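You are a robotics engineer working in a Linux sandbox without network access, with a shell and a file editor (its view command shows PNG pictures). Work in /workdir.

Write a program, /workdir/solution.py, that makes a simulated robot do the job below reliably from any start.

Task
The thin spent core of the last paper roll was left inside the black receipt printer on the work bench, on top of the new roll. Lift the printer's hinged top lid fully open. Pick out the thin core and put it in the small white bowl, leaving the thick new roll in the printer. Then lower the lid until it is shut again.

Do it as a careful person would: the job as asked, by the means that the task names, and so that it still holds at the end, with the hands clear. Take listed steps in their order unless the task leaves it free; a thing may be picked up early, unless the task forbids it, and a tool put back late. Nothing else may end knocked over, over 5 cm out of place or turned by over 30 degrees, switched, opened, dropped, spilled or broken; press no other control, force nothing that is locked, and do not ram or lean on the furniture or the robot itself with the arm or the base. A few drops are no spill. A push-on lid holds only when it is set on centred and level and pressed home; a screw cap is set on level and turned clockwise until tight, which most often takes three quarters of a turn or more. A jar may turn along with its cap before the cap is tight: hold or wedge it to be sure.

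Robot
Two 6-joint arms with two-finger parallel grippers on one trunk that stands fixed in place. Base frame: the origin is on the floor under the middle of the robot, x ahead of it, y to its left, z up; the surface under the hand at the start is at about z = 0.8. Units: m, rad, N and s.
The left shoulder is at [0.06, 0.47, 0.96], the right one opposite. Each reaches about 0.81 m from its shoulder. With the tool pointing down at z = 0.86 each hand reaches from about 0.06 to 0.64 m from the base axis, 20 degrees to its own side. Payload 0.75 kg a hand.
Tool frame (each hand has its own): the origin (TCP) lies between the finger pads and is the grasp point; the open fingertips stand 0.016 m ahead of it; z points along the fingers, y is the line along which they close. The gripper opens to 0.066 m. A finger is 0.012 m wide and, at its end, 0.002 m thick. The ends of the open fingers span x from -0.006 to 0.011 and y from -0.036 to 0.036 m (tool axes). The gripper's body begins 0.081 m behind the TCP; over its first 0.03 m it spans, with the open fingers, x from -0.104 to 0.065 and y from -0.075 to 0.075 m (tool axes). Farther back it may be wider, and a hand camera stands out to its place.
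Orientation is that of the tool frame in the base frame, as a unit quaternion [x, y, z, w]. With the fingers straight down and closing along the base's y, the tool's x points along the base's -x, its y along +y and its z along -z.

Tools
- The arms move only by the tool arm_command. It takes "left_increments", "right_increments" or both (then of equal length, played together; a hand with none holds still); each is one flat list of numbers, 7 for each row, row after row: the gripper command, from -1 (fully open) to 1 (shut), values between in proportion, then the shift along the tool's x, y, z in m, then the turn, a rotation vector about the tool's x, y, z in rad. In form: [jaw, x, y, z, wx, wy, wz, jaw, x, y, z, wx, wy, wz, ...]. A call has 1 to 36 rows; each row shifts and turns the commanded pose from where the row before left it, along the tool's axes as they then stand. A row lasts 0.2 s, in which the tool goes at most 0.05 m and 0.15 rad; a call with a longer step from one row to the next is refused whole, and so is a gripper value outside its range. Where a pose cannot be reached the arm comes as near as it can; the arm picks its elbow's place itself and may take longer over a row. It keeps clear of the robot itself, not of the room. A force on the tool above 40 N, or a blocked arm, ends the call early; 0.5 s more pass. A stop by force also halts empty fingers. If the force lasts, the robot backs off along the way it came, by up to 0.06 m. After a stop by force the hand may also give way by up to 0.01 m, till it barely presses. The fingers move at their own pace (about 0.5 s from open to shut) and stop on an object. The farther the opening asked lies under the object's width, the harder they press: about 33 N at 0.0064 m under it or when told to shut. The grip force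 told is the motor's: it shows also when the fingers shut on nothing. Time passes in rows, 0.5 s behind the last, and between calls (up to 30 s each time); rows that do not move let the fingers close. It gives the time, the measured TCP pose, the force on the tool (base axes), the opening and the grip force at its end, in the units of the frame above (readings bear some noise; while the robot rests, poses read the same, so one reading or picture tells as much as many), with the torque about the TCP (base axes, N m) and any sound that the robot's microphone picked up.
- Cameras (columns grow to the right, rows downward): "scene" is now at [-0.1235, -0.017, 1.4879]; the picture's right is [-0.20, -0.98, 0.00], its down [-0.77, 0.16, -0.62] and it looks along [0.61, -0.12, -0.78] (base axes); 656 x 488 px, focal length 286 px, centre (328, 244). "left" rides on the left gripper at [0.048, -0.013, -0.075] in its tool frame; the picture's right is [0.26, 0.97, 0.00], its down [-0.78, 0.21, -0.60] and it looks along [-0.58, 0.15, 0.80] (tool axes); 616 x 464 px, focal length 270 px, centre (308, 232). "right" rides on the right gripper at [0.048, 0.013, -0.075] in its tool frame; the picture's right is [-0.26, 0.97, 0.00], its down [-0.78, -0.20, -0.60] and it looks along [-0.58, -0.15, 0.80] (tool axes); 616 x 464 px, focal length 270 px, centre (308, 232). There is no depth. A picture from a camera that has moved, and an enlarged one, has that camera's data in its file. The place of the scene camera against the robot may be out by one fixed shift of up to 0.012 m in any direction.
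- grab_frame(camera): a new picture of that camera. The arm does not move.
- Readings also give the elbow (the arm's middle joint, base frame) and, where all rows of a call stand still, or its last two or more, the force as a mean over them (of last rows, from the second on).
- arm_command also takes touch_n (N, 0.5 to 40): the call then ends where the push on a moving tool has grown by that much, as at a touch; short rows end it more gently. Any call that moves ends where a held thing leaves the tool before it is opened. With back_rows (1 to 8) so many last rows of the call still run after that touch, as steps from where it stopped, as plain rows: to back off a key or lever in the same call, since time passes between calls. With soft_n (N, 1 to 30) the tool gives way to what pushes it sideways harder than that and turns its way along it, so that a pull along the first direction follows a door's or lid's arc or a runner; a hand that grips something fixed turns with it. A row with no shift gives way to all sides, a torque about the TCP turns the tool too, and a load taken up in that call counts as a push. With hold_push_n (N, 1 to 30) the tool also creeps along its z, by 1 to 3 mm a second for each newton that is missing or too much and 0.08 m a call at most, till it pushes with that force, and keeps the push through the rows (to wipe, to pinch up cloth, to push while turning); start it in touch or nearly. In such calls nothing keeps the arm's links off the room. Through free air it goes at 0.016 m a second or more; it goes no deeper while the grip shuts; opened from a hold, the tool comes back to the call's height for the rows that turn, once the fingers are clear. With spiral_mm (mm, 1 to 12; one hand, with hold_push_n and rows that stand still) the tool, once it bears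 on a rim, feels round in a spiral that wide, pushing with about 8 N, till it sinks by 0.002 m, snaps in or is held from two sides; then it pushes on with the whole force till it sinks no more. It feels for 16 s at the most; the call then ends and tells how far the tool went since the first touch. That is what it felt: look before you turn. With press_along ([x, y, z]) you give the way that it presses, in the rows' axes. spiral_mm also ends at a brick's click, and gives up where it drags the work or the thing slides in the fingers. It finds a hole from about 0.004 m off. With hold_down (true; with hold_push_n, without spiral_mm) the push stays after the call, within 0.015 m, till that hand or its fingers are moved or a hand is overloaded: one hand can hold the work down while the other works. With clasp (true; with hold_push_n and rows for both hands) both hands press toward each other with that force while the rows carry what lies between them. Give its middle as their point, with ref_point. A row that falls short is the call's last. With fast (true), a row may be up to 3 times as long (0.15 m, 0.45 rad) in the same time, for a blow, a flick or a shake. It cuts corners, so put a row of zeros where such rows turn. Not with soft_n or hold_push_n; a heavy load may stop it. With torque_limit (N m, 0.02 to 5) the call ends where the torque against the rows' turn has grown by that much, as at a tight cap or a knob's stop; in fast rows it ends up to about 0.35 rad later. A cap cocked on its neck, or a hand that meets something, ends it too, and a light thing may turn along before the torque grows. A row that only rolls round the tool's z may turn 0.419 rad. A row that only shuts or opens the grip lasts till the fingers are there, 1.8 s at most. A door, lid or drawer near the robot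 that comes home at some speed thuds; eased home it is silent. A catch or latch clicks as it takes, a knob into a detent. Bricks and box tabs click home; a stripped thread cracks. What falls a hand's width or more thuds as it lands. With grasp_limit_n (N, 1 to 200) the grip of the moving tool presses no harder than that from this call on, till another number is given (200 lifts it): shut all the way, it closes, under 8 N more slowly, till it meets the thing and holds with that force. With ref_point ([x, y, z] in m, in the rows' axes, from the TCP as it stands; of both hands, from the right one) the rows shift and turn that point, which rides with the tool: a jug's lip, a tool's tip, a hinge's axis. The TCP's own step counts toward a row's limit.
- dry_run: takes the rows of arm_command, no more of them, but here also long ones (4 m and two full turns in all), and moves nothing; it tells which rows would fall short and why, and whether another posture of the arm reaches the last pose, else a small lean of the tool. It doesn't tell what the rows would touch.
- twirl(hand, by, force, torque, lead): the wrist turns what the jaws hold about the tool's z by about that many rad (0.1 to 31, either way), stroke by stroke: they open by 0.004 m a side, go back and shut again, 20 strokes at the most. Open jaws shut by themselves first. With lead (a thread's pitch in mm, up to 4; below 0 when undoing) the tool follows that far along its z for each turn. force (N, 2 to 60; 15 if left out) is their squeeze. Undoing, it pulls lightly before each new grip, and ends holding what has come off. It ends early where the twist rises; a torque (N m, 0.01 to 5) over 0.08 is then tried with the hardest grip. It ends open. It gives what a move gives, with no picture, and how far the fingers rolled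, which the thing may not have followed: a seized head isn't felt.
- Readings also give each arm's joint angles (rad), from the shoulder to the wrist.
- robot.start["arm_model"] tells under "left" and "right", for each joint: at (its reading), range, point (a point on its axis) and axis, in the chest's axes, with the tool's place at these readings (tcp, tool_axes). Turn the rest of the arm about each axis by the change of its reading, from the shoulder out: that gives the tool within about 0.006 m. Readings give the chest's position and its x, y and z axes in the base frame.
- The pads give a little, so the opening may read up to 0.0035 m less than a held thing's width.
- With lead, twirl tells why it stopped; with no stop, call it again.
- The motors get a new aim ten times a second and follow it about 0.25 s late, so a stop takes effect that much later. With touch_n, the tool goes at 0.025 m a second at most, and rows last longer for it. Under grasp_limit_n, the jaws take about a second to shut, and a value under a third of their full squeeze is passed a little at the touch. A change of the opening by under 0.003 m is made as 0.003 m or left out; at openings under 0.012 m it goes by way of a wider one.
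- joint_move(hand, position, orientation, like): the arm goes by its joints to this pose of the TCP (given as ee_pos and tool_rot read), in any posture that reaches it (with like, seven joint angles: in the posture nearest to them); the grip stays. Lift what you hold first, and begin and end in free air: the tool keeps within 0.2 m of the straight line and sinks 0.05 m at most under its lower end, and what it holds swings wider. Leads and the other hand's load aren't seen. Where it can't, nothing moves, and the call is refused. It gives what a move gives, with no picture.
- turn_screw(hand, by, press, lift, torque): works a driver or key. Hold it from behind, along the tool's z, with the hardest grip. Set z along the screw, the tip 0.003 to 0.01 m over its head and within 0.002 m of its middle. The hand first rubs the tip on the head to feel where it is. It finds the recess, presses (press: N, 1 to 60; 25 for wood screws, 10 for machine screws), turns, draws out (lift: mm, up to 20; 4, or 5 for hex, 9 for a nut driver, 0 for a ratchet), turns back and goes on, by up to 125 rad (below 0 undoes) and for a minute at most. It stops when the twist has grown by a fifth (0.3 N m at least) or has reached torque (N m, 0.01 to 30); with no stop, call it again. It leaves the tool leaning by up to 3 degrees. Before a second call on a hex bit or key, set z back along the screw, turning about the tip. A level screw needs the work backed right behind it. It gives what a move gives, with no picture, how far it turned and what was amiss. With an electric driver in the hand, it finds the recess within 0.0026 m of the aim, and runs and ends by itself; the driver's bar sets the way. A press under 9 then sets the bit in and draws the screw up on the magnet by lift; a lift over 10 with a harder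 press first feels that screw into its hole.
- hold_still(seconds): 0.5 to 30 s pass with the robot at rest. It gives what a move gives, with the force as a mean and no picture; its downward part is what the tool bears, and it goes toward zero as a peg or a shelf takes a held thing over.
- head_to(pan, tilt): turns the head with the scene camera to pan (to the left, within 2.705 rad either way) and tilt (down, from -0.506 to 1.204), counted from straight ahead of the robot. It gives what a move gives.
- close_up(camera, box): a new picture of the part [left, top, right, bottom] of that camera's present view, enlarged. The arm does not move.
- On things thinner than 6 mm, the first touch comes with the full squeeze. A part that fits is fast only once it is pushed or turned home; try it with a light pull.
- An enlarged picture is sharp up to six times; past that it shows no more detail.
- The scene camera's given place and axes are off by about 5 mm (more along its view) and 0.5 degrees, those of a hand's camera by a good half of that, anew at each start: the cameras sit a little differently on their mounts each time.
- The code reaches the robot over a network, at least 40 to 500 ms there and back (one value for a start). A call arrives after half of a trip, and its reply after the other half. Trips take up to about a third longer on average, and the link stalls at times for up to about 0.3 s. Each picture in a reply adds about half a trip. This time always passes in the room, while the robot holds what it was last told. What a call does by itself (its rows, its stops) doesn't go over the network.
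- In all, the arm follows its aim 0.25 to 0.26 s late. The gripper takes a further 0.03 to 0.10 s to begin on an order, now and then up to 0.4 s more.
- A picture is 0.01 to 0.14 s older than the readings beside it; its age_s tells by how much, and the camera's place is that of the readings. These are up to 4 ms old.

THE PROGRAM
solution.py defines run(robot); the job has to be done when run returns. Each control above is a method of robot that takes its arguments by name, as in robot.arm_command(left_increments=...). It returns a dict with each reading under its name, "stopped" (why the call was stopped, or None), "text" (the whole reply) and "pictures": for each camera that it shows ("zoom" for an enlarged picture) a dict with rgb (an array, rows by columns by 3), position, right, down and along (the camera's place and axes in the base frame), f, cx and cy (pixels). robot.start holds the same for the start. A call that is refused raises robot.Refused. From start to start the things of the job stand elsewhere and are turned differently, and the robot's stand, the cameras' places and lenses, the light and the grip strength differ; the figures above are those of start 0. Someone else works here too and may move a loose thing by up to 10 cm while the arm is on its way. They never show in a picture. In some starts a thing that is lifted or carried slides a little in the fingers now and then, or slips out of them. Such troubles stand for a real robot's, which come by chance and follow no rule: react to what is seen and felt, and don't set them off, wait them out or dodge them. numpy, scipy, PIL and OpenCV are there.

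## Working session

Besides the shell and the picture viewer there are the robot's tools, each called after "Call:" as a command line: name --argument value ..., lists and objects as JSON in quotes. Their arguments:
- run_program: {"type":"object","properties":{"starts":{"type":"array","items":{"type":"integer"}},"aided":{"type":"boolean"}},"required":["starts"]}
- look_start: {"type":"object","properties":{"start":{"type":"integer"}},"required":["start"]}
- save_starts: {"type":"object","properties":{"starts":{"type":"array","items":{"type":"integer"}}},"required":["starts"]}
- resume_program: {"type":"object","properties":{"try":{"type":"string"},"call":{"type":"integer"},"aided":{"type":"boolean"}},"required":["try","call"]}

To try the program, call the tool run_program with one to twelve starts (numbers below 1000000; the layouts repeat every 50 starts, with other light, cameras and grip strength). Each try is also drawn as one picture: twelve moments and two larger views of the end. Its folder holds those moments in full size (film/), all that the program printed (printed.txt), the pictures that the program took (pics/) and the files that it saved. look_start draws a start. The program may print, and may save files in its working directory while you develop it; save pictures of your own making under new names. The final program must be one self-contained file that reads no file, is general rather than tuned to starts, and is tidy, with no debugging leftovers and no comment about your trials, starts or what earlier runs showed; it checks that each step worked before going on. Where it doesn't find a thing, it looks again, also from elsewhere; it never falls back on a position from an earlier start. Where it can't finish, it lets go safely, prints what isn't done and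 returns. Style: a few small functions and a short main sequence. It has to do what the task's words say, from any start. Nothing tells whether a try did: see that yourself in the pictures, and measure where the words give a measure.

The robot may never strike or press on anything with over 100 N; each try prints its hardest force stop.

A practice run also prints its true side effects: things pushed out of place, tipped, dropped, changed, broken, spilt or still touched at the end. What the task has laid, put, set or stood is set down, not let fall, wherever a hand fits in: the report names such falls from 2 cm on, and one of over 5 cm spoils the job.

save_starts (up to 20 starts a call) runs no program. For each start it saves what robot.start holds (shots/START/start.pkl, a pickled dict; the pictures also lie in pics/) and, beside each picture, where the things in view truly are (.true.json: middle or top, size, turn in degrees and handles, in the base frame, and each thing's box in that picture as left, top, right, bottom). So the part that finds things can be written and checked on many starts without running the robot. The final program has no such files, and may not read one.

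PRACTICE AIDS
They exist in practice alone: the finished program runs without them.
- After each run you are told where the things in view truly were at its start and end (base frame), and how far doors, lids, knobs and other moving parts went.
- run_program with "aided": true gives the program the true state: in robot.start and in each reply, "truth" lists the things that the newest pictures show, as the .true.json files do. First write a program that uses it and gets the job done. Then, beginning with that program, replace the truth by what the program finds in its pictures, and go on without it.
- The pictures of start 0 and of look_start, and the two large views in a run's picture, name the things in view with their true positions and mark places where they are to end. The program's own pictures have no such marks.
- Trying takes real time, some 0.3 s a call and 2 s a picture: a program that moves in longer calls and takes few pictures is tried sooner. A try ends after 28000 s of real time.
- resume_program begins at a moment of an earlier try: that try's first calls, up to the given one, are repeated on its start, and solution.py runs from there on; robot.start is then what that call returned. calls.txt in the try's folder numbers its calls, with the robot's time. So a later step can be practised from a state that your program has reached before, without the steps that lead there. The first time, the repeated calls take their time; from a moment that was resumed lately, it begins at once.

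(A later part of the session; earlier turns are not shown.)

View /workdir/v/a.png

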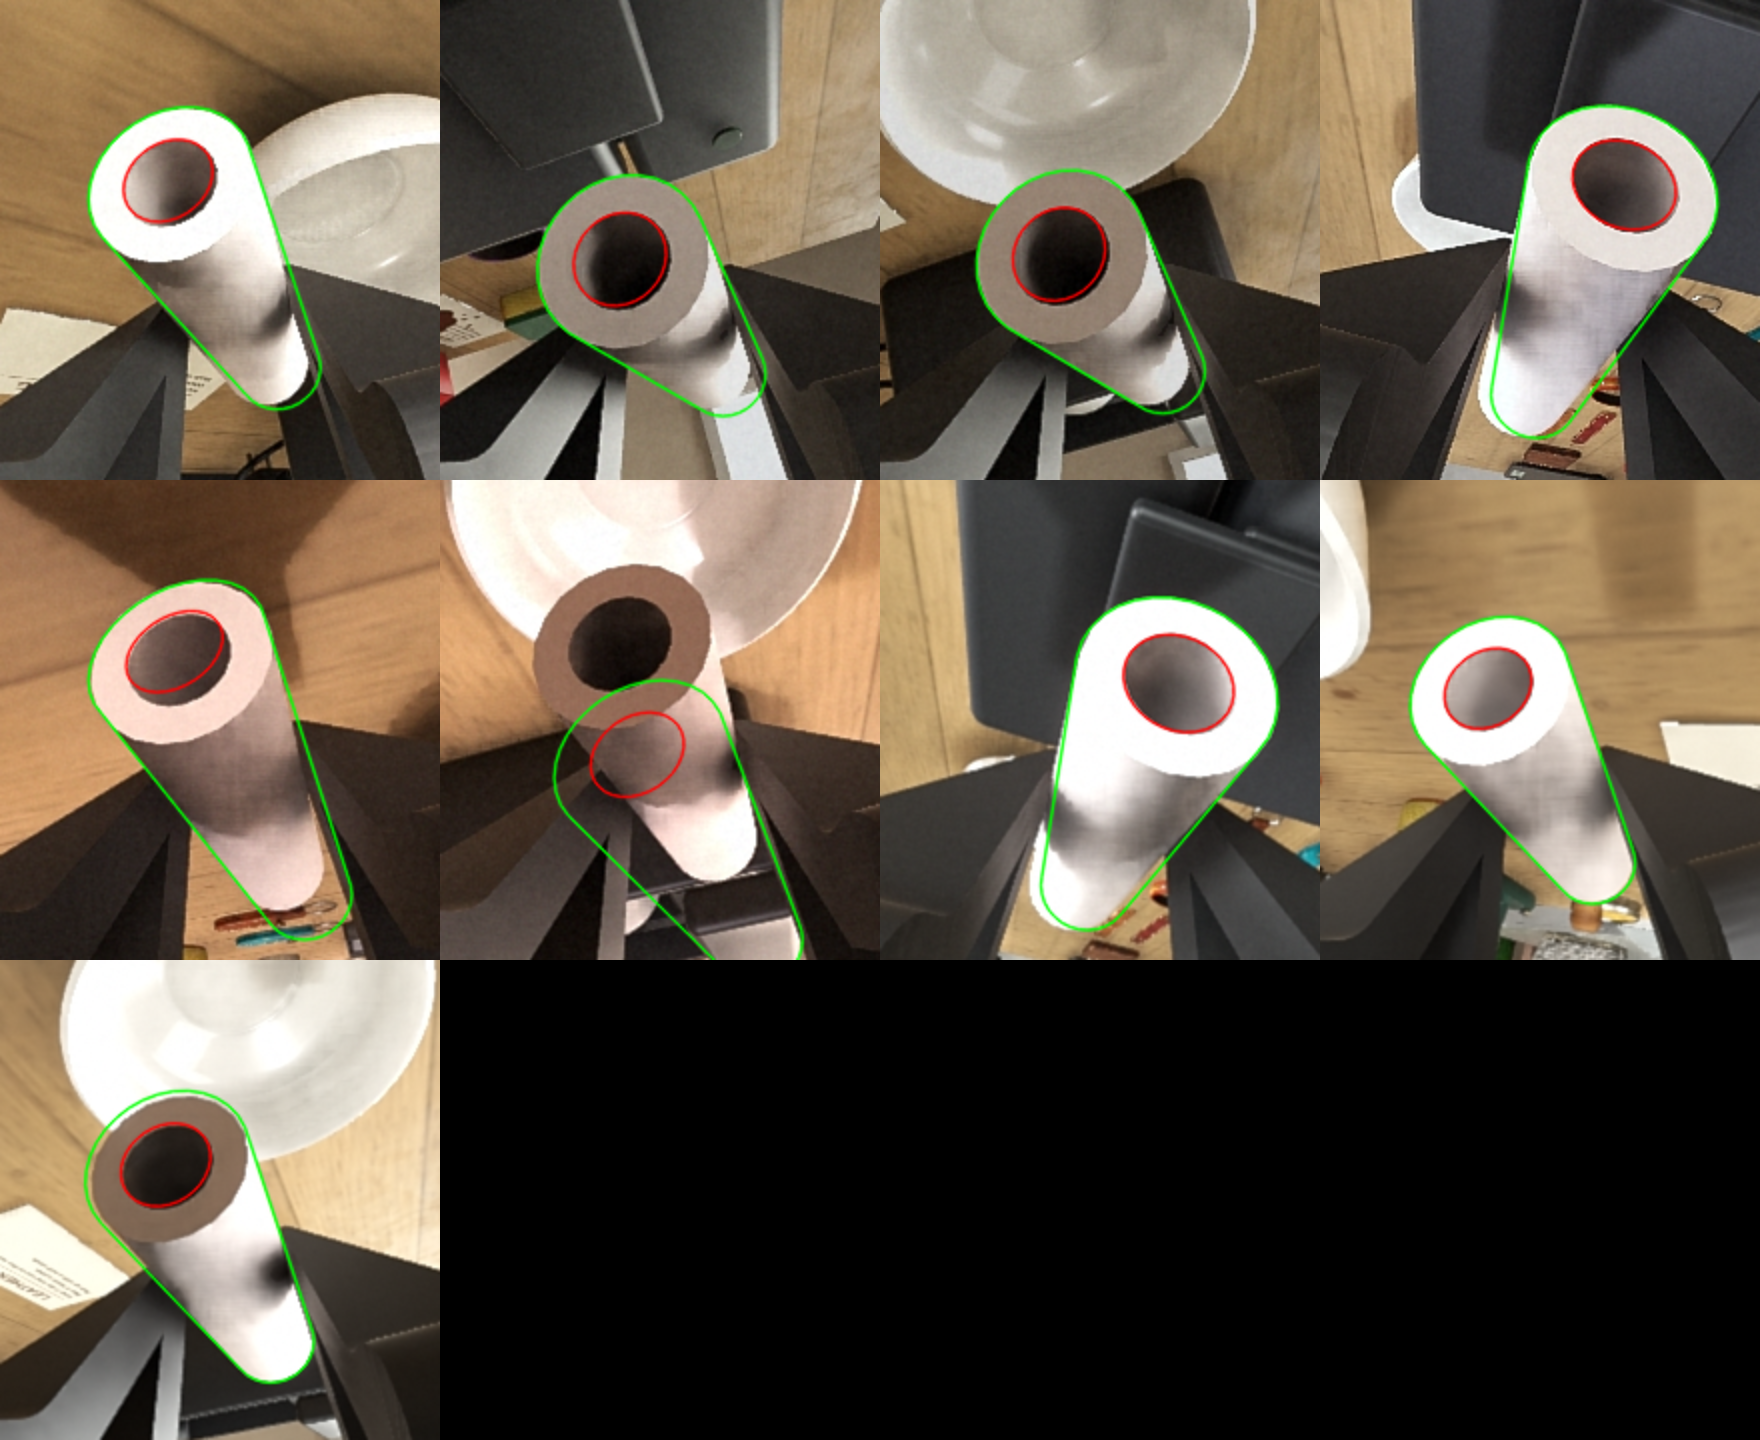

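```bash
cd /workdir && ls && cat main.py
```

```text
__pycache__
an1.py
an2.py
an3.py
an4.py
an5.py
cal_bowl.py
dev.py
e1.py
fits.sh
kin.py
last.sh
lg.sh
lib.py
main.py
main_v1.py
mk.sh
mont.py
pics
runs
shots
solution.py
start0
t_bar.py
t_grasp.py
t_held.py
t_held2.py
t_ho.py
truth.py
util.py
v
vis.py
w.py
"""Opens the receipt printer, puts the spent roll core in the white bowl and shuts the lid."""
from itertools import product

import cv2
import numpy as np
from scipy.ndimage import map_coordinates
from scipy.spatial.transform import Rotation

BENCH = 0.8
OPEN = np.radians(95)
HINGE = np.array([0.095, 0, 0.102])
TAB = np.array([-0.054, 0, 0.1265])
TAB_WIDTH = 0.05
CORE_RADIUS = 0.011
CORE_WIDTH = 2 * CORE_RADIUS
FINGERTIP = np.array([0.004, 0, 0.013])
FULL_GAP = 0.066
UP = np.array([0, 0, 1.0])
inv = np.linalg.inv


class Trouble(Exception):
    """A step did not work."""


def pose(place=(0, 0, 0), turn=(0, 0, 0)):
    """A 4 x 4 transform from a position and a rotation vector or matrix."""
    T = np.eye(4)
    T[:3, :3] = turn if np.ndim(turn) == 2 else Rotation.from_rotvec(turn).as_matrix()
    T[:3, 3] = place
    return T


def moved(T, points):
    return np.asarray(points) @ T[:3, :3].T + T[:3, 3]


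def turn_of(T):
    return Rotation.from_matrix(T[:3, :3]).as_rotvec()


def between(A, B, step):
    """Evenly spaced poses after A up to B, at most step (m) and 4 * step (rad) apart."""
    D = inv(A) @ B
    n = int(max(np.linalg.norm(D[:3, 3]) / step, np.linalg.norm(turn_of(D)) / step / 4)) + 1
    return [A @ pose(D[:3, 3] * k / n, turn_of(D) * k / n) for k in range(1, n + 1)]


def pointing(pitch):
    """The tool's orientation with the fingers along +x, pitched down by so many degrees."""
    return pose(turn=(0, np.radians(90 + pitch), 0))


def heading(angle):
    return pose(turn=(0, 0, angle))


def shifted(T, x):
    return pose(x[:3]) @ T @ heading(x[3])


def block(low, high, radius, upright=False):
    """Hull points of a box with rounded edges (upright: only the vertical ones)."""
    arc = np.radians([0, 30, 60, 90])
    corner = np.array([[np.cos(a) * np.cos(b), np.sin(a) * np.cos(b), 1 if upright else np.sin(b)]
                       for a in arc for b in ([0] if upright else arc)])
    middle, half = np.add(low, high) / 2, np.subtract(high, low) / 2
    return np.vstack([middle + (half + radius * (corner - 1)) * (i, j, k)
                      for i in (-1, 1) for j in (-1, 1) for k in (-1, 1)])


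def circle(radius, z, n=32):
    a = np.linspace(0, 2 * np.pi, n, endpoint=False)
    return np.c_[radius * np.cos(a), radius * np.sin(a), np.full(n, z)]


def lid_turn(angle):
    return pose(HINGE, (0, angle, 0)) @ pose(-HINGE)


BODY = [block((-0.095, -0.07, 0.004), (0.095, 0.07, 0.1), 0.012, upright=True),
        block((-0.094, -0.069, 0.1), (-0.048, 0.069, 0.122), 0.005)]
LID = [block((-0.045, -0.0697, 0.102), (0.094, 0.0697, 0.122), 0.005),
       block((-0.062, -0.025, 0.124), (-0.022, 0.025, 0.129), 0.001)]
BOWL = np.vstack([circle(r, z) for r, z in ((0.0548, 0.04), (0.0553, 0.037), (0.0505, 0.022), (0.043, 0.01), (0.027, 0))])
BOWL_FLOOR = ((0.022, 0.04, 0.0465, 0.051), (0.007, 0.015, 0.024, 0.043))
FLAT = ((0,), (-0.002,))
CORE = np.vstack([circle(CORE_RADIUS, z) for z in (-0.04, 0.04)])[:, [2, 0, 1]]


def printer_shape(T, angle):
    return [moved(T, p) for p in BODY] + [moved(T @ lid_turn(angle), p) for p in LID]


def finger_shape(gap):
    """Both fingers' tapered ends, then their roots, in the tool's frame."""
    def section(z, xs, ys):
        return [(x, gap / 2 + y, z) for x in xs for y in ys]
    waist = section(-0.024, (-0.015, 0.0164), (0.0038, 0.02))
    end = np.array(section(0.016, (-0.001, 0.0085), (0, 0.002)) + waist)
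    root = np.array(section(-0.07, (-0.035, 0.025), (0.004, 0.04)) + waist)
    return [end, end * (1, -1, 1), root, root * (1, -1, 1)]


HAND = np.vstack([finger_shape(0.05)[2], finger_shape(0.05)[3],
                  list(product(np.linspace(-0.104, 0.065, 10), np.linspace(-0.075, 0.075, 9), (-0.081, -0.11, -0.14)))])


class Picture:
    def __init__(self, data):
        self.camera = pose(data["position"], np.c_[data["right"], data["down"], data["along"]])
        self.focus, self.centre = data["f"], np.array([data["cx"], data["cy"]])
        rgb = cv2.GaussianBlur(data["rgb"].astype(np.float32), (0, 0), 0.7)
        high, low = rgb.max(2), rgb.min(2)
        self.size = np.array(high.shape[::-1])
        self.colour = (high - low) / (high + 20)
        self.black = -np.log(high + 10) - 2 * self.colour
        self.white = np.log(low + 30) - self.colour

    def project(self, points):
        p = moved(inv(self.camera), points)
        return self.centre + self.focus * p[..., :2] / np.maximum(p[..., 2:], 0.005)

    def sample(self, tone, pixels):
        return map_coordinates(getattr(self, tone), [pixels[..., 1], pixels[..., 0]], order=1, mode="nearest")

    def mask(self, parts):
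        mask = np.zeros(self.size[::-1], np.uint8)
        for part in parts:
            hull = cv2.convexHull(np.int32(self.project(part).clip(-8000, 8000) * 16))
            cv2.fillConvexPoly(mask, hull, 1, shift=4)
        return mask

    def outline(self, parts, hidden):
        """Samples of the visible outline: two point indices, the blend between them, the outward normal."""
        covered = self.mask(parts) | cv2.dilate(self.mask(hidden), np.ones((11, 11), np.uint8))
        found, first = [], 0
        for part in parts:
            px = self.project(part)
            a = cv2.convexHull(np.float32(px), returnPoints=False)[:, 0]
            b = np.roll(a, -1)
            length = np.linalg.norm(px[b] - px[a], axis=1) + 1e-9
            run = np.r_[0, np.cumsum(length)]
            s = np.arange(0, run[-1], 4)
            k = np.searchsorted(run, s, "right") - 1
            blend, side = ((s - run[k]) / length[k])[:, None], (px[b] - px[a])[k]
            normal = side[:, ::-1] * (1, -1) / length[k, None]
            at = px[a[k]] + blend * side
            u, v = np.int32((at + 3 * normal).clip(0, self.size - 1) + 0.5).T
            keep = (at > 4).all(1) & (at < self.size - 5).all(1) & (covered[v, u] == 0)
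            found.append([column[keep] for column in (a[k] + first, b[k] + first, blend, normal)])
            first += len(part)
        return [np.concatenate(column) for column in zip(*found)]

    def edges(self, tone, at, normal, reach):
        """Offsets and strengths of the four strongest falls of the tone along each normal."""
        s = np.arange(-reach - 2, reach + 2.1, 0.5)
        line = self.sample(tone, at[:, None] + s[:, None] * normal[:, None])
        fall, s = line[:, :-7] - line[:, 7:], s[:-7] + 1.75
        before, peak, after = fall[:, :-2], fall[:, 1:-1], fall[:, 2:]
        offset = s[1:-1] + 0.25 * (before - after) / np.minimum(before + after - 2 * peak, -1e-6)
        strength = np.maximum(peak, 0) * ((peak >= before) & (peak > after))
        best = np.argsort(-strength, 1)[:, :4]
        return np.take_along_axis(offset, best, 1), np.tanh(np.take_along_axis(strength, best, 1) / 0.4) ** 2

    def fit(self, tone, shape, sigma, hidden=(), reach=60):
        """The x near 0 (spread: sigma) that lays shape(x) on the picture's edges, and the share that matches."""
        sigma, z, rng = np.array(sigma), np.zeros(len(sigma)), np.random.default_rng(0)
        for window, spread, fine in ((reach, 1.2, 3), (reach * 0.6, 0.7, 1.5), (reach * 0.3, 0.3, 1), (4, 0, 0.8)):
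            a, b, blend, normal = self.outline(shape(z * sigma), hidden)
            if len(a) < 12:
                return z * sigma, 0.0
            points = [self.project(np.vstack(shape((z + e) * sigma))) for e in np.eye(len(z) + 1, len(z), -1) / 100]
            at, *nudged = [p[a] + blend * (p[b] - p[a]) for p in points]
            J = 100 * ((np.array(nudged) - at) * normal).sum(2)
            offset, strength = self.edges(tone, at, normal, window)
            tries = spread * np.vstack([0 * z, rng.standard_normal((60, len(z)))])
            for scale in np.geomspace(max(window / 6, fine), fine, 9):
                miss = offset - (tries @ J)[..., None]
                weight = strength / (1 + (miss / scale / 2) ** 2) ** 2
                miss, weight = np.take_along_axis(miss, weight.argmax(2)[..., None], 2), weight.max(2)
                JW = J * weight[:, None] / (3 * scale) ** 2
                tries += np.linalg.solve(JW @ J.T + np.eye(len(z)), JW @ miss - (z + tries)[..., None])[..., 0]
            best = (weight.mean(1) - 0.004 * ((z + tries) ** 2).sum(1)).argmax()
            z = z + tries[best]
        return z * sigma, weight[best].mean()

    def search(self, tone, inside, around, places, yaws):
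        """Up to three distinct poses at which the inside points stand out most from those around."""
        scores = []
        for yaw in yaws:
            inner, outer = (self.sample(tone, self.project(places[:, None] + moved(heading(yaw), p)))
                            for p in (inside, around))
            scores.append(np.percentile(inner, 25, axis=1) - np.percentile(outer, 70, axis=1))
        score, yaw, found = np.max(scores, 0), np.take(yaws, np.argmax(scores, 0)), []
        while len(found) < 3 and score.max() > 0.15:
            k = score.argmax()
            found.append(pose(places[k], (0, 0, yaw[k])))
            score[np.linalg.norm(places - places[k], axis=1) < 0.07] = 0
        return found


def grid(xs, ys, z, step):
    return np.array([(x, y, z) for x in np.arange(*xs, step) for y in np.arange(*ys, step)])


def work_area(z, step):
    return grid((0.15, 0.7), (-0.55, 0.55), z, step)


class Head:
    """The scene camera. Its frame, lifted so that the bench lies at BENCH, is the world frame."""

    def __init__(self, robot):
        self.robot, self.lift, self.wide = robot, 0.0, None

    def picture(self, data):
        picture = Picture(data)
        picture.camera[2, 3] += self.lift
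        return picture

    def zoom(self, parts):
        px = self.wide.project(np.vstack(parts))
        middle, half = (px.min(0) + px.max(0)) / 2, np.maximum(np.ptp(px, axis=0) / 2 + 14, 45)
        box = np.r_[np.maximum(middle - half, 0), np.minimum(middle + half, self.wide.size)]
        return self.picture(self.robot.close_up(camera="scene", box=[int(v) for v in box])["pictures"]["zoom"])

    def views(self):
        """New pictures, first from where the head is and then from elsewhere."""
        for pan in (None, 0.45, -0.45, 0):
            if pan is not None:
                self.robot.head_to(pan=pan, tilt=0.85)
            self.wide = self.picture(self.robot.grab_frame(camera="scene")["pictures"]["scene"])
            yield self.wide

    def find_printer(self):
        """The printer's pose and its lid's angle."""
        inside = np.vstack([grid((-0.09, 0.09), (-0.06, 0.07), 0.122, 0.03),
                            [(-0.095, y, z) for y in (-0.05, 0, 0.05) for z in (0.02, 0.05, 0.08)]])
        around = np.array([(x, y, 0.122) for x in (-0.08, -0.03, 0.02, 0.07) for y in (-0.11, 0.11)]
                          + [(-0.12, y, 0) for y in (-0.06, -0.02, 0.02, 0.06)])
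        for view in self.views():
            for T in view.search("black", inside, around, work_area(BENCH, 0.012), np.radians(range(-30, 31, 15))):
                picture = self.zoom(printer_shape(T, 0) + printer_shape(T, OPEN))
                fits = [(*picture.fit("black", lambda x: printer_shape(shifted(T, x), angle + x[4]),
                                      (0.015, 0.015, 0.008, 0.15, 0.15 if angle else 0.004), reach=40), angle)
                        for angle in np.radians([0, 60, 88])]
                x, share, angle = max(fits, key=lambda fit: fit[1] + 0.1 * (fit[2] > 0))
                if share > 0.45:
                    self.lift -= x[2]
                    return pose(-x[2] * UP) @ shifted(T, x), angle + x[4]
        raise Trouble("the printer is not in sight")

    def find_white(self, points, inside, around, places, yaws, sigma):
        """The pose of a white thing with this hull, or None."""
        for view in self.views():
            for T in view.search("white", inside, around, places(view), yaws):
                x, share = self.zoom([moved(T, points)]).fit("white", lambda x: [moved(shifted(T, x), points)], sigma, reach=40)
                if share > 0.5:
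                    return shifted(T, x)
        return None

    def find_bowl(self):
        inside = np.vstack([circle(0.042, 0.04, 12), circle(0.02, 0.04, 6)])
        bowl = self.find_white(BOWL, inside, circle(0.072, 0.035, 16), lambda view: work_area(BENCH, 0.008), [0],
                               (0.01, 0.01, 0.001, 0.001))
        if bowl is None:
            raise Trouble("the bowl is not in sight")
        return bowl

    def find_core(self, printer, angle):
        def places(view):
            bench = work_area(BENCH + CORE_RADIUS, 0.006)
            u, v = np.int32(view.project(bench).clip(0, view.size - 1)).T
            top = grid((-0.095, 0.1 if angle < 0.5 else -0.045), (-0.07, 0.075), 0.137, 0.005)
            return np.vstack([moved(printer, top), bench[view.mask(printer_shape(printer, angle))[v, u] == 0]])
        inside = np.array([(x, 0, 0) for x in np.linspace(-0.032, 0.032, 7)])
        around = np.array([(x, y, 0) for x in (-0.03, 0, 0.03) for y in (-0.022, 0.022)] + [(-0.055, 0, 0), (0.055, 0, 0)])
        return self.find_white(CORE, inside, around, places, np.radians(range(0, 180, 15)), (0.006, 0.006, 0.003, 0.2))


class Arm:
    """One arm, moved in the world frame: its readings are corrected by what its own camera sees."""

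    def __init__(self, robot, side):
        self.robot, self.side, start = robot, side, robot.start
        self.model = {key: np.array(value, float) for key, value in start["arm_model"][side].items()}
        self.chest = pose(start["chest position"], np.transpose(start["chest axes"]))
        self.read(start)
        self.sign = 1 if side == "left" else -1
        self.command, self.gap, self.held, self.resting = self.reading, FULL_GAP, None, False
        self.mount = inv(self.reading) @ Picture(start["pictures"][side]).camera
        self.shift, self.twist = np.zeros(3), np.eye(4)
        self.lag = np.array([[-0.002, -0.024, 0, -0.01, -0.004, -0.006, -0.003], [0.002, 0.01, 0, 0.005, 0.002, 0.004, 0.003]])
        self.way = np.zeros(7, int)

    def read(self, reply):
        self.reading = pose(reply[self.side + "_ee_pos"], Rotation.from_quat(reply[self.side + "_tool_rot"]).as_matrix())
        self.width = reply[self.side + "_gripper_width"]
        self.joints = self.solve(self.reading, reply[self.side + "_joint angles"])

    @property
    def tool(self):
        return pose(self.shift) @ self.reading @ self.twist

    def as_read(self, T):
        return pose(-self.shift) @ T @ self.twist.T

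    def forward(self, joints):
        """The tool's pose at these joint angles, and its Jacobian."""
        m, T, axes, points = self.model, self.chest, [], []
        turns = Rotation.from_rotvec(m["axis"] * (joints - m["at"])[:, None]).as_matrix()
        for axis, point, R in zip(m["axis"], m["point"], turns):
            axes.append(T[:3, :3] @ axis)
            points.append(moved(T, point))
            T = T @ pose(point - R @ point, R)
        T = T @ pose(m["tcp"], Rotation.from_matrix(m["tool_axes"].T).as_matrix())
        return T, np.c_[np.cross(axes, T[:3, 3] - points), axes].T

    def solve(self, T, joints):
        """The joint angles near the given ones that come nearest to the pose T (as read)."""
        joints = np.array(joints, float)
        for _ in range(40):
            now, J = self.forward(joints)
            error = np.r_[T[:3, 3] - now[:3, 3], turn_of(T @ inv(now))]
            if np.abs(error).max() < 5e-5:
                break
            change = J.T @ np.linalg.solve(J @ J.T + 1e-4 * np.eye(6), error)
            joints = np.clip(joints + change / max(1, np.abs(change).max() / 0.3), *self.model["range"].T)
        return joints

    def reaches(self, *poses):
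        """Whether all poses are within easy reach: elbow and wrist bent, no joint at its end."""
        joints = np.array([0.8, 0.4, 0, 1.2, 0, 1.0, 0])
        for T in map(self.as_read, poses):
            joints = self.solve(T, joints)
            if (np.abs(self.forward(joints)[0] - T).max() > 0.002 or joints[3] < 0.55 or joints[5] < 0.25
                    or np.abs(joints[4::2]).max() > 2.6):
                return False
        return True

    def play(self, rows, **options):
        """Sends rows of increments; False if the robot stopped them."""
        for first in range(0, len(rows), 36):
            flat = [float(v) for row in rows[first:first + 36] for v in (1 - 2 * self.gap / FULL_GAP, *row)]
            reply = self.robot.arm_command(**{self.side + "_increments": flat}, **options)
            self.read(reply)
            if reply["stopped"]:
                self.command = self.reading
                return False
        return True

    def follow(self, poses, step=0.025, free=True):
        """Moves through the poses. Each joint is aimed ahead by its friction's lag, which free moves measure."""
        rows, here, joints, turned_at, self.resting = [], self.reading, self.joints, self.joints, False
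        for target in map(self.as_read, poses):
            for here in between(here, target, step):
                joints = self.solve(here, joints)
                moving = np.abs(joints - turned_at) > 0.002
                self.way = np.where(moving, joints > turned_at, self.way)
                turned_at = np.where(moving, joints, turned_at)
                aim = joints + self.lag[self.way, range(7)]
                for T in between(self.command, self.forward(aim)[0], 0.036):
                    D, self.command = inv(self.command) @ T, T
                    rows.append([*D[:3, 3], *turn_of(D)])
        done = self.play(rows + [[0] * 6])
        if done and free:
            self.lag[self.way, range(7)] = np.clip(aim - self.joints, -0.06, 0.04)
        return done

    def go(self, *poses, step=0.025, within=0.01):
        """Moves through free air and corrects until the tool rests near the last pose."""
        for _ in range(4):
            if not self.follow(poses, step):
                raise Trouble(f"the {self.side} arm was stopped on its way")
            if np.linalg.norm(self.tool[:3, 3] - poses[-1][:3, 3]) < within:
                return
            poses, step = poses[-1:], 0.005

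    def grip(self, gap, force=200):
        self.gap = gap
        self.play([[0] * 6] * 2, grasp_limit_n=force)

    def holds(self, width):
        return self.gap == 0 and self.play([[0] * 6]) and abs(self.width - width) < 0.004

    def check(self, width, name):
        if not self.holds(width):
            raise Trouble(f"the {name} is not in the {self.side} hand")

    def picture(self):
        """A new picture of the hand's camera, in the tool's frame."""
        picture = Picture(self.robot.grab_frame(camera=self.side)["pictures"][self.side])
        picture.camera = self.mount
        return picture

    def find_fingers(self):
        """Corrects the camera's place on the hand by where it sees the fingertips."""
        fingers = finger_shape(self.width)
        x, share = self.picture().fit("black", lambda x: [f + x for f in fingers[:2]], [0.003] * 3, fingers[2:], 30)
        if share > 0.4:
            self.mount = pose(-x) @ self.mount
        return share > 0.4

    def find_held(self):
        """Measures anew how the core lies in the fingers."""
        def placed(x):
            return pose((x[0], 0, x[1])) @ self.held @ pose(turn=(0, x[2], x[3]))
        x, share = self.picture().fit("white", lambda x: [moved(placed(x), CORE)], (0.006, 0.006, 0.15, 0.06),
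                                      finger_shape(self.width), 50)
        if share > 0.4:
            self.held = placed(x)

    def sight(self, name, tone, parts, doubt, hidden=()):
        """Corrects the tool's pose by a picture of a thing whose place is known."""
        def shape(x):
            return [moved(inv(pose(x[:3]) @ self.tool @ pose(turn=x[3:])), p) for p in parts]
        sigma = [doubt] * 3 + [4 * doubt] * 3
        x, share = self.picture().fit(tone, shape, sigma, finger_shape(self.width) + list(hidden), 30 + 4000 * doubt)
        if share < 0.4:
            raise Trouble(f"the {self.side} hand does not see the {name} where it was")
        self.shift, self.twist = self.shift + x[:3], self.twist @ pose(turn=x[3:])

    def travel(self, T, height=0.9):
        """Goes to T by rising, moving level at this height at least, and sinking."""
        height = max(height, self.tool[2, 3], T[2, 3])
        self.go(*[pose((height - P[2, 3]) * UP) @ P for P in (self.tool, T)], T)

    def park(self):
        """Lets go, rises clear and goes to the side."""
        if self.resting and self.gap == FULL_GAP:
            return
        if self.gap < FULL_GAP:
            self.grip(FULL_GAP)
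        risen = pose(max(0.05 * (self.tool[2, 3] < 1.12), 1.03 - self.tool[2, 3]) * UP) @ self.tool
        back = pose((max(-0.08, min(0, 0.3 - risen[0, 3])), 0, 0)) @ risen
        self.follow([risen, back], step=0.02, free=False)
        self.go(pose((0.3, 0.44 * self.sign, 1.1)) @ heading(-0.1 * self.sign) @ pointing(80), step=0.035, within=0.05)
        self.resting = True
        self.find_fingers()


def is_clear(T, printer, angle, bowl, room=0.006):
    """Whether the open hand at T keeps off the bench, the printer and the bowl."""
    hand = moved(T, HAND)
    for frame, points in ((printer, np.vstack(BODY)), (printer @ lid_turn(angle), LID[0]), (bowl, BOWL)):
        local = moved(inv(frame), hand)
        if ((local > points.min(0) - room) & (local < points.max(0) + room)).all(1).any():
            return False
    return hand[:, 2].min() > BENCH + 0.008


def stand_off(grasp):
    return pose(0.02 * UP - 0.05 * grasp[:3, 2] * (1, 1, 0)) @ grasp @ pose((0, 0, -0.06))


def core_grasp(arm, core, scene):
    """A tool pose that takes the core across its axis, or None."""
    leans = (0, 20, -20, 35, -35) if core[2, 3] < BENCH + 0.06 else (0,)
    for lean, pitch, skew, end in product(leans, (55, 70, 85, 45), (0, 8, -8), (0, np.pi)):
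        spot = core @ heading(end) @ pose((-0.008, 0, 0.002))
        T = spot @ pose(turn=np.radians([lean + skew / 2, 0, 0.8 * skew])) @ pointing(pitch) @ pose((-0.004, 0, -0.005))
        way = [T, pose(0.04 * UP) @ T, stand_off(T)]
        if all(is_clear(P, *scene) for P in way) and arm.reaches(*way):
            return T
    return None


def take_core(arm, core, grasp):
    arm.gap = 0.05
    arm.travel(stand_off(grasp), height=1.03)
    arm.sight("core", "white", [moved(core, CORE)], 0.012)
    for back, doubt in ((0.035, 0.005), (0.005, 0.003)):
        arm.go(pose(0.012 * UP) @ grasp @ pose((0, 0, -back)), step=0.01, within=0.003)
        arm.sight("core", "white", [moved(core, CORE)], doubt)
    arm.gap = 0.042
    arm.follow([grasp], step=0.004, free=False)
    arm.grip(0, 12)
    arm.held = inv(arm.tool) @ core
    arm.check(CORE_WIDTH, "core")
    arm.go(pose(0.045 * UP) @ grasp, step=0.008, within=0.015)
    arm.check(CORE_WIDTH, "core")
    arm.find_held()


def laying_pose(arm, place, floor, scene, headings=(90, 65, 115, 40)):
    """A tool pose that holds the core just over a place; floor gives heights by distance from it."""
    level = np.degrees(np.arccos(abs(arm.held[2, 0])))
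    for tilt, across in product((0, 10, -10, 20, -20), headings):
        T = heading(-arm.sign * np.radians(across)) @ pointing(np.clip(level, 52, 85) + tilt)
        T = pose(-(T @ arm.held)[:3, 3]) @ T
        points = moved(T, np.vstack([moved(arm.held, CORE), *finger_shape(0.03)[:2]]))
        T = pose(place + UP * np.max(np.interp(np.hypot(*points.T[:2]), *floor) - points[:, 2])) @ T
        if is_clear(pose(0.015 * UP) @ T, *scene) and arm.reaches(T, pose(0.08 * UP) @ T):
            return T
    raise Trouble(f"the {arm.side} hand cannot get the core to {place.round(2)}")


def lay_core(arm, T):
    arm.go(pose(0.03 * UP) @ T, step=0.012, within=0.003)
    arm.check(CORE_WIDTH, "core")
    arm.follow([T], step=0.005, free=False)
    arm.grip(0.032)
    arm.go(pose(0.06 * UP) @ T, step=0.01, within=0.03)


def hand_over_pose(left, right, scene):
    """Where the left hand can lay the core on the bare bench for the right hand, best square to its edge."""
    printer, _, bowl = scene
    spots = grid((printer[0, 3] - 0.2, printer[0, 3] - 0.03), (-0.16, 0.17), BENCH, 0.02)
    spots = sorted(spots, key=lambda p: np.hypot(p[0] - printer[0, 3] + 0.11, p[1]))
    for across, spot in product((0, 90), spots):
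        poses = [pose(spot + 0.025 * UP) @ heading(-arm.sign * np.radians(across)) @ pointing(55) for arm in (left, right)]
        if (np.linalg.norm(spot - bowl[:3, 3]) > 0.115 and all(is_clear(T, *scene, room=0.015) for T in poses)
                and left.reaches(poses[0]) and right.reaches(pose((0.015, 0.015, 0)) @ poses[1])):
            return laying_pose(left, spot, FLAT, scene, [across])
    raise Trouble("there is no room on the bench to pass the core on")


def tab_pose(printer, angle):
    return printer @ pose(moved(lid_turn(angle), TAB)) @ pointing(35) @ pose(-FINGERTIP)


def pinch_tab(arm, printer, angle):
    raised, back = np.sin(angle), -printer[:3, 0]
    target = pose(-0.003 * raised * back) @ tab_pose(printer, angle)
    for distance, height, doubt in ((0.11 + 0.05 * raised, 0.06 - 0.08 * raised, 0.012), (0.035 + 0.03 * raised, 0.03 - 0.02 * raised, 0.004)):
        arm.go(pose(distance * back + height * UP) @ target, within=0.005)
        arm.sight("printer", "black", printer_shape(printer, angle), doubt)
    arm.go(pose(0.02 * back + 0.028 * UP) @ target, pose(0.012 * UP) @ target, step=0.008, within=0.002)
    arm.follow([pose(-0.003 * (1 - raised) * UP) @ target], step=0.004, free=False)
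    arm.grip(0, 20)


def swing_lid(arm, printer, start, end):
    for part in np.array_split(np.linspace(start, end, 40), 4):
        arm.check(TAB_WIDTH, "lid's tab")
        arm.follow([tab_pose(printer, a) for a in part], step=0.012, free=False)


class Job:
    """The steps of the job. Each looks first, and returns True if its work is done; else it acts."""

    def __init__(self, robot):
        self.head, self.left, self.right = Head(robot), Arm(robot, "left"), Arm(robot, "right")
        self.refused = robot.Refused
        self.printer = self.angle = self.bowl = None

    @property
    def scene(self):
        return self.printer, self.angle, self.bowl

    def attempt(self, step):
        for _ in range(7):
            try:
                self.make_way()
                if step():
                    return True
            except (Trouble, self.refused) as trouble:
                print("Trying again:", trouble)
        return False

    def waiting_place(self):
        return np.array([self.printer[0, 3] - 0.08, max(self.bowl[1, 3] - 0.22, -0.5), BENCH])

    def make_way(self):
        """Takes both hands out of the head's view; the right one keeps the core, low over the bench."""
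        left, right = self.left, self.right
        if left.holds(CORE_WIDTH):
            T = hand_over_pose(left, right, self.scene)
            left.travel(pose(0.05 * UP) @ T)
            lay_core(left, T)
        left.park()
        if right.holds(CORE_WIDTH) and not right.resting:
            right.travel(pose(0.035 * UP) @ laying_pose(right, self.waiting_place(), FLAT, self.scene))
            right.resting = True
        if not right.holds(CORE_WIDTH):
            right.park()

    def fetch(self, core):
        for arm in (self.right, self.left):
            grasp = core_grasp(arm, core, self.scene)
            if grasp is not None:
                return take_core(arm, core, grasp)
        raise Trouble("neither hand can get at the core")

    def clear_lid(self):
        if self.right.holds(CORE_WIDTH):
            return True
        self.printer, self.angle = self.head.find_printer()
        core = self.head.find_core(self.printer, self.angle)
        if core is None or core[2, 3] < BENCH + 0.06:
            return True
        self.bowl = self.head.find_bowl()
        self.fetch(core)

    def move_lid(self, goal):
        self.printer, self.angle = self.head.find_printer()
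        if abs(self.angle - goal) < np.radians(3):
            return True
        pinch_tab(self.left, self.printer, self.angle)
        swing_lid(self.left, self.printer, self.angle, goal + 0.03 * np.sign(goal - self.angle))

    def open_lid(self):
        return self.move_lid(OPEN)

    def core_to_bowl(self):
        arm, self.bowl = self.right, self.head.find_bowl()
        if not arm.holds(CORE_WIDTH):
            core = self.head.find_core(self.printer, self.angle)
            if core is None:
                return True
            return self.fetch(core)
        T = laying_pose(arm, self.bowl[:3, 3], BOWL_FLOOR, self.scene)
        arm.travel(pose(self.bowl[:3, 3] + 0.04 * UP, T[:3, :3]) @ pose((-0.025, 0, -0.1)))
        arm.check(CORE_WIDTH, "core")
        arm.find_held()
        arm.sight("bowl", "white", [moved(self.bowl, BOWL)], 0.01, [moved(arm.held, CORE)])
        lay_core(arm, laying_pose(arm, self.bowl[:3, 3], BOWL_FLOOR, self.scene))

    def shut_lid(self):
        return self.move_lid(0)


def run(robot):
    job = Job(robot)
    steps = {"take the core off the lid": job.clear_lid, "open the lid": job.open_lid,
             "put the core in the bowl": job.core_to_bowl, "shut the lid": job.shut_lid}
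    for k, step in enumerate(steps.values()):
        if not job.attempt(step):
            print("Not done:", ", ".join(list(steps)[k:]))
            return
    print("Done: the core is in the bowl and the lid is shut.")
```

```bash
cd /workdir; cat mk.sh dev.py w.py lg.sh fits.sh mont.py; ls runs
```

```text
cd /workdir
if [ -z "$1" ]; then cp main.py solution.py; else cat main.py "$@" > solution.py; fi
python3 -m py_compile solution.py

# ---------------- development wrapper ----------------
np.set_printoptions(precision=4,suppress=True,linewidth=170)
import sys as _sys, pickle as _pk, traceback as _tb
_n=[0]; _T={}; _log=open('dev.txt','w')
def _p(*a): print(*a,file=_log,flush=True)
_init=Picture.__init__
def _init2(self,data): _init(self,data); self.rgb=data['rgb']
Picture.__init__=_init2
_fit=Picture.fit
def _fit2(self,tone,shape,sigma,hidden=(),reach=60):
    x,q=_fit(self,tone,shape,sigma,hidden,reach); _n[0]+=1
    who=_sys._getframe(1).f_code.co_name+'<'+_sys._getframe(2).f_code.co_name
    _p(f'  FIT {_n[0]} {who} {tone} share {q:.2f} x',(x*1000).round(1))
    im=(255*(self.rgb[:,:,::-1]/255.)**.75).astype(np.uint8).copy()
    for ps,c in ((shape(0*x),(0,0,255)),(hidden,(255,0,0)),(shape(x),(0,255,0))):
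        for p in ps: cv2.polylines(im,[cv2.convexHull(np.int32(self.project(p).clip(-8000,8000)*16))],True,c,1,cv2.LINE_AA,4)
    cv2.putText(im,f'{_n[0]} {who} {q:.2f}',(3,30),0,.6,(0,255,255),2)
    cv2.imwrite(f'fit{_n[0]:02d}.jpg',im)
    _pk.dump(dict(rgb=cv2.imencode('.png',self.rgb)[1],camera=self.camera,f=self.focus,c=self.centre,tone=tone,parts=shape(x),parts0=shape(0*x),hidden=list(hidden),who=who,q=q),open(f'fit{_n[0]:02d}.pkl','wb'))
    return x,q
Picture.fit=_fit2
_follow=Arm.follow
def _follow2(self,poses,*a,**k):
    r=_follow(self,poses,*a,**k); f=_sys._getframe(1)
    while f.f_code.co_name in('go','travel'): f=f.f_back
    _p(f'{self.side[0]} {f.f_code.co_name[:12]:12s} t{_T["r"]["t"]:.0f} to',poses[-1][:3,3].round(3),'err',((self.tool-poses[-1])[:3,3]*1000).round(1),'rot',np.degrees(turn_of(self.tool@inv(poses[-1]))).round(1),'w',self.width,'F',np.round(_T['r'][self.side+'_force']),'q',self.joints[[1,3,4,5]].round(2))
    if WATCH and f.f_code.co_name in WATCH: self.picture()
    return r
Arm.follow=_follow2
WATCH=[]
class _Robot:
    def __init__(s,r): s._r=r; s.start=r.start; s.Refused=r.Refused
    def __getattr__(s,name):
        def call(**k):
            r=getattr(s._r,name)(**k)
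            if 't' in r: _T['r']=r
            if r['stopped']: _p('STOPPED',r['stopped'])
            if 'grasp_limit_n' in k: _p('   grip',[(r[h+'_gripper_width'],r[h+'_finger_force']) for h in('left','right')])
            for l in r['text'].split('\n'):
                if any(w in l for w in('sound','heard','thud','click','short')): _p('   TEXT',l)
            for t in r.get('truth',[]):
                if t['name'] in('spent roll core','small bowl','receipt printer','receipt printer paper lid','till roll'):
                    v=(t['centre'],t.get('yaw'),t.get('tilt')) if 'now' not in t else t['now']
                    if _T.get(t['name'])!=v: _T[t['name']]=v; _p('      TRUE',t['name'][-10:],v)
            return r
        return call
def _wrap(cls,name):
    f=getattr(cls,name)
    def g(*a,**k):
        r=f(*a,**k); T=r[0] if isinstance(r,tuple) else r
        _p('  ',name,None if T is None else (T[:3,3],np.degrees(turn_of(T)[2]).round(1)),np.degrees(r[1]).round(1) if isinstance(r,tuple) else '')
        return r
    setattr(cls,name,g)
for _m in ['find_printer','find_bowl','find_core']: _wrap(Head,_m)
_grip=Arm.grip
def _grip2(self,*a):
    t=self.tool; _grip(self,*a); _p('   moved in grip',((self.tool-t)[:3,3]*1000).round(1))
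Arm.grip=_grip2
_ti=Trouble.__init__
def _ti2(self,*a): _p('TROUBLE',*a); _ti(self,*a)
Trouble.__init__=_ti2
_run=run
def run(robot):
    try: _run(_Robot(robot))
    except Exception: _p(_tb.format_exc()); print(_tb.format_exc()[-300:])
WATCH=['lay_core']
# lg.sh rundir [regex to keep]
grep -v "find_fingers\|find_printer<\|moved in grip\|^. park\|till roll" /workdir/runs/$1/dev.txt | sed 's/np.float64//; s/array//; s/ q \[.*//; s/  */ /g' | awk '/TRUE roll core/{c=$0;next}{if(c&&/FIT|grip|TROUB/){print c;c=""};print}' | grep -E "${2:-.}" | cut -c1-170
# fits.sh rundir ncols n1 n2 ...
cd /workdir; d=$1; c=$2; shift; shift; fs=""
for n in "$@"; do if [ -f runs/$d/pics/$n.png ]; then fs="$fs runs/$d/pics/$n.png"; else fs="$fs runs/$d/fit$(printf %02d $n).jpg"; fi; done
python3 mont.py $c $fs
import sys
from PIL import Image, ImageDraw
fs=sys.argv[2:]; n=int(sys.argv[1])
w,h=(480,360) if n>=4 else (616,464)
W=Image.new('RGB',(w*min(n,len(fs)),h*((len(fs)+n-1)//n)))
for i,f in enumerate(fs):
    m=Image.open(f).convert('RGB'); m.thumbnail((w,h),Image.LANCZOS)
    ImageDraw.Draw(m).text((3,3),f.split('/')[1]+' '+f.split('/')[-1],fill=(255,255,0))
    W.paste(m,((i%n)*w,(i//n)*h))
W.save('/workdir/v/a.png')
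002_start1
003_start0
004_start0
005_start0
006_start0
007_start0
008_start2
008_start3
008_start8
009_start0
009_start2
010_start0
010_start2
011_start0
011_start19
011_start2
```

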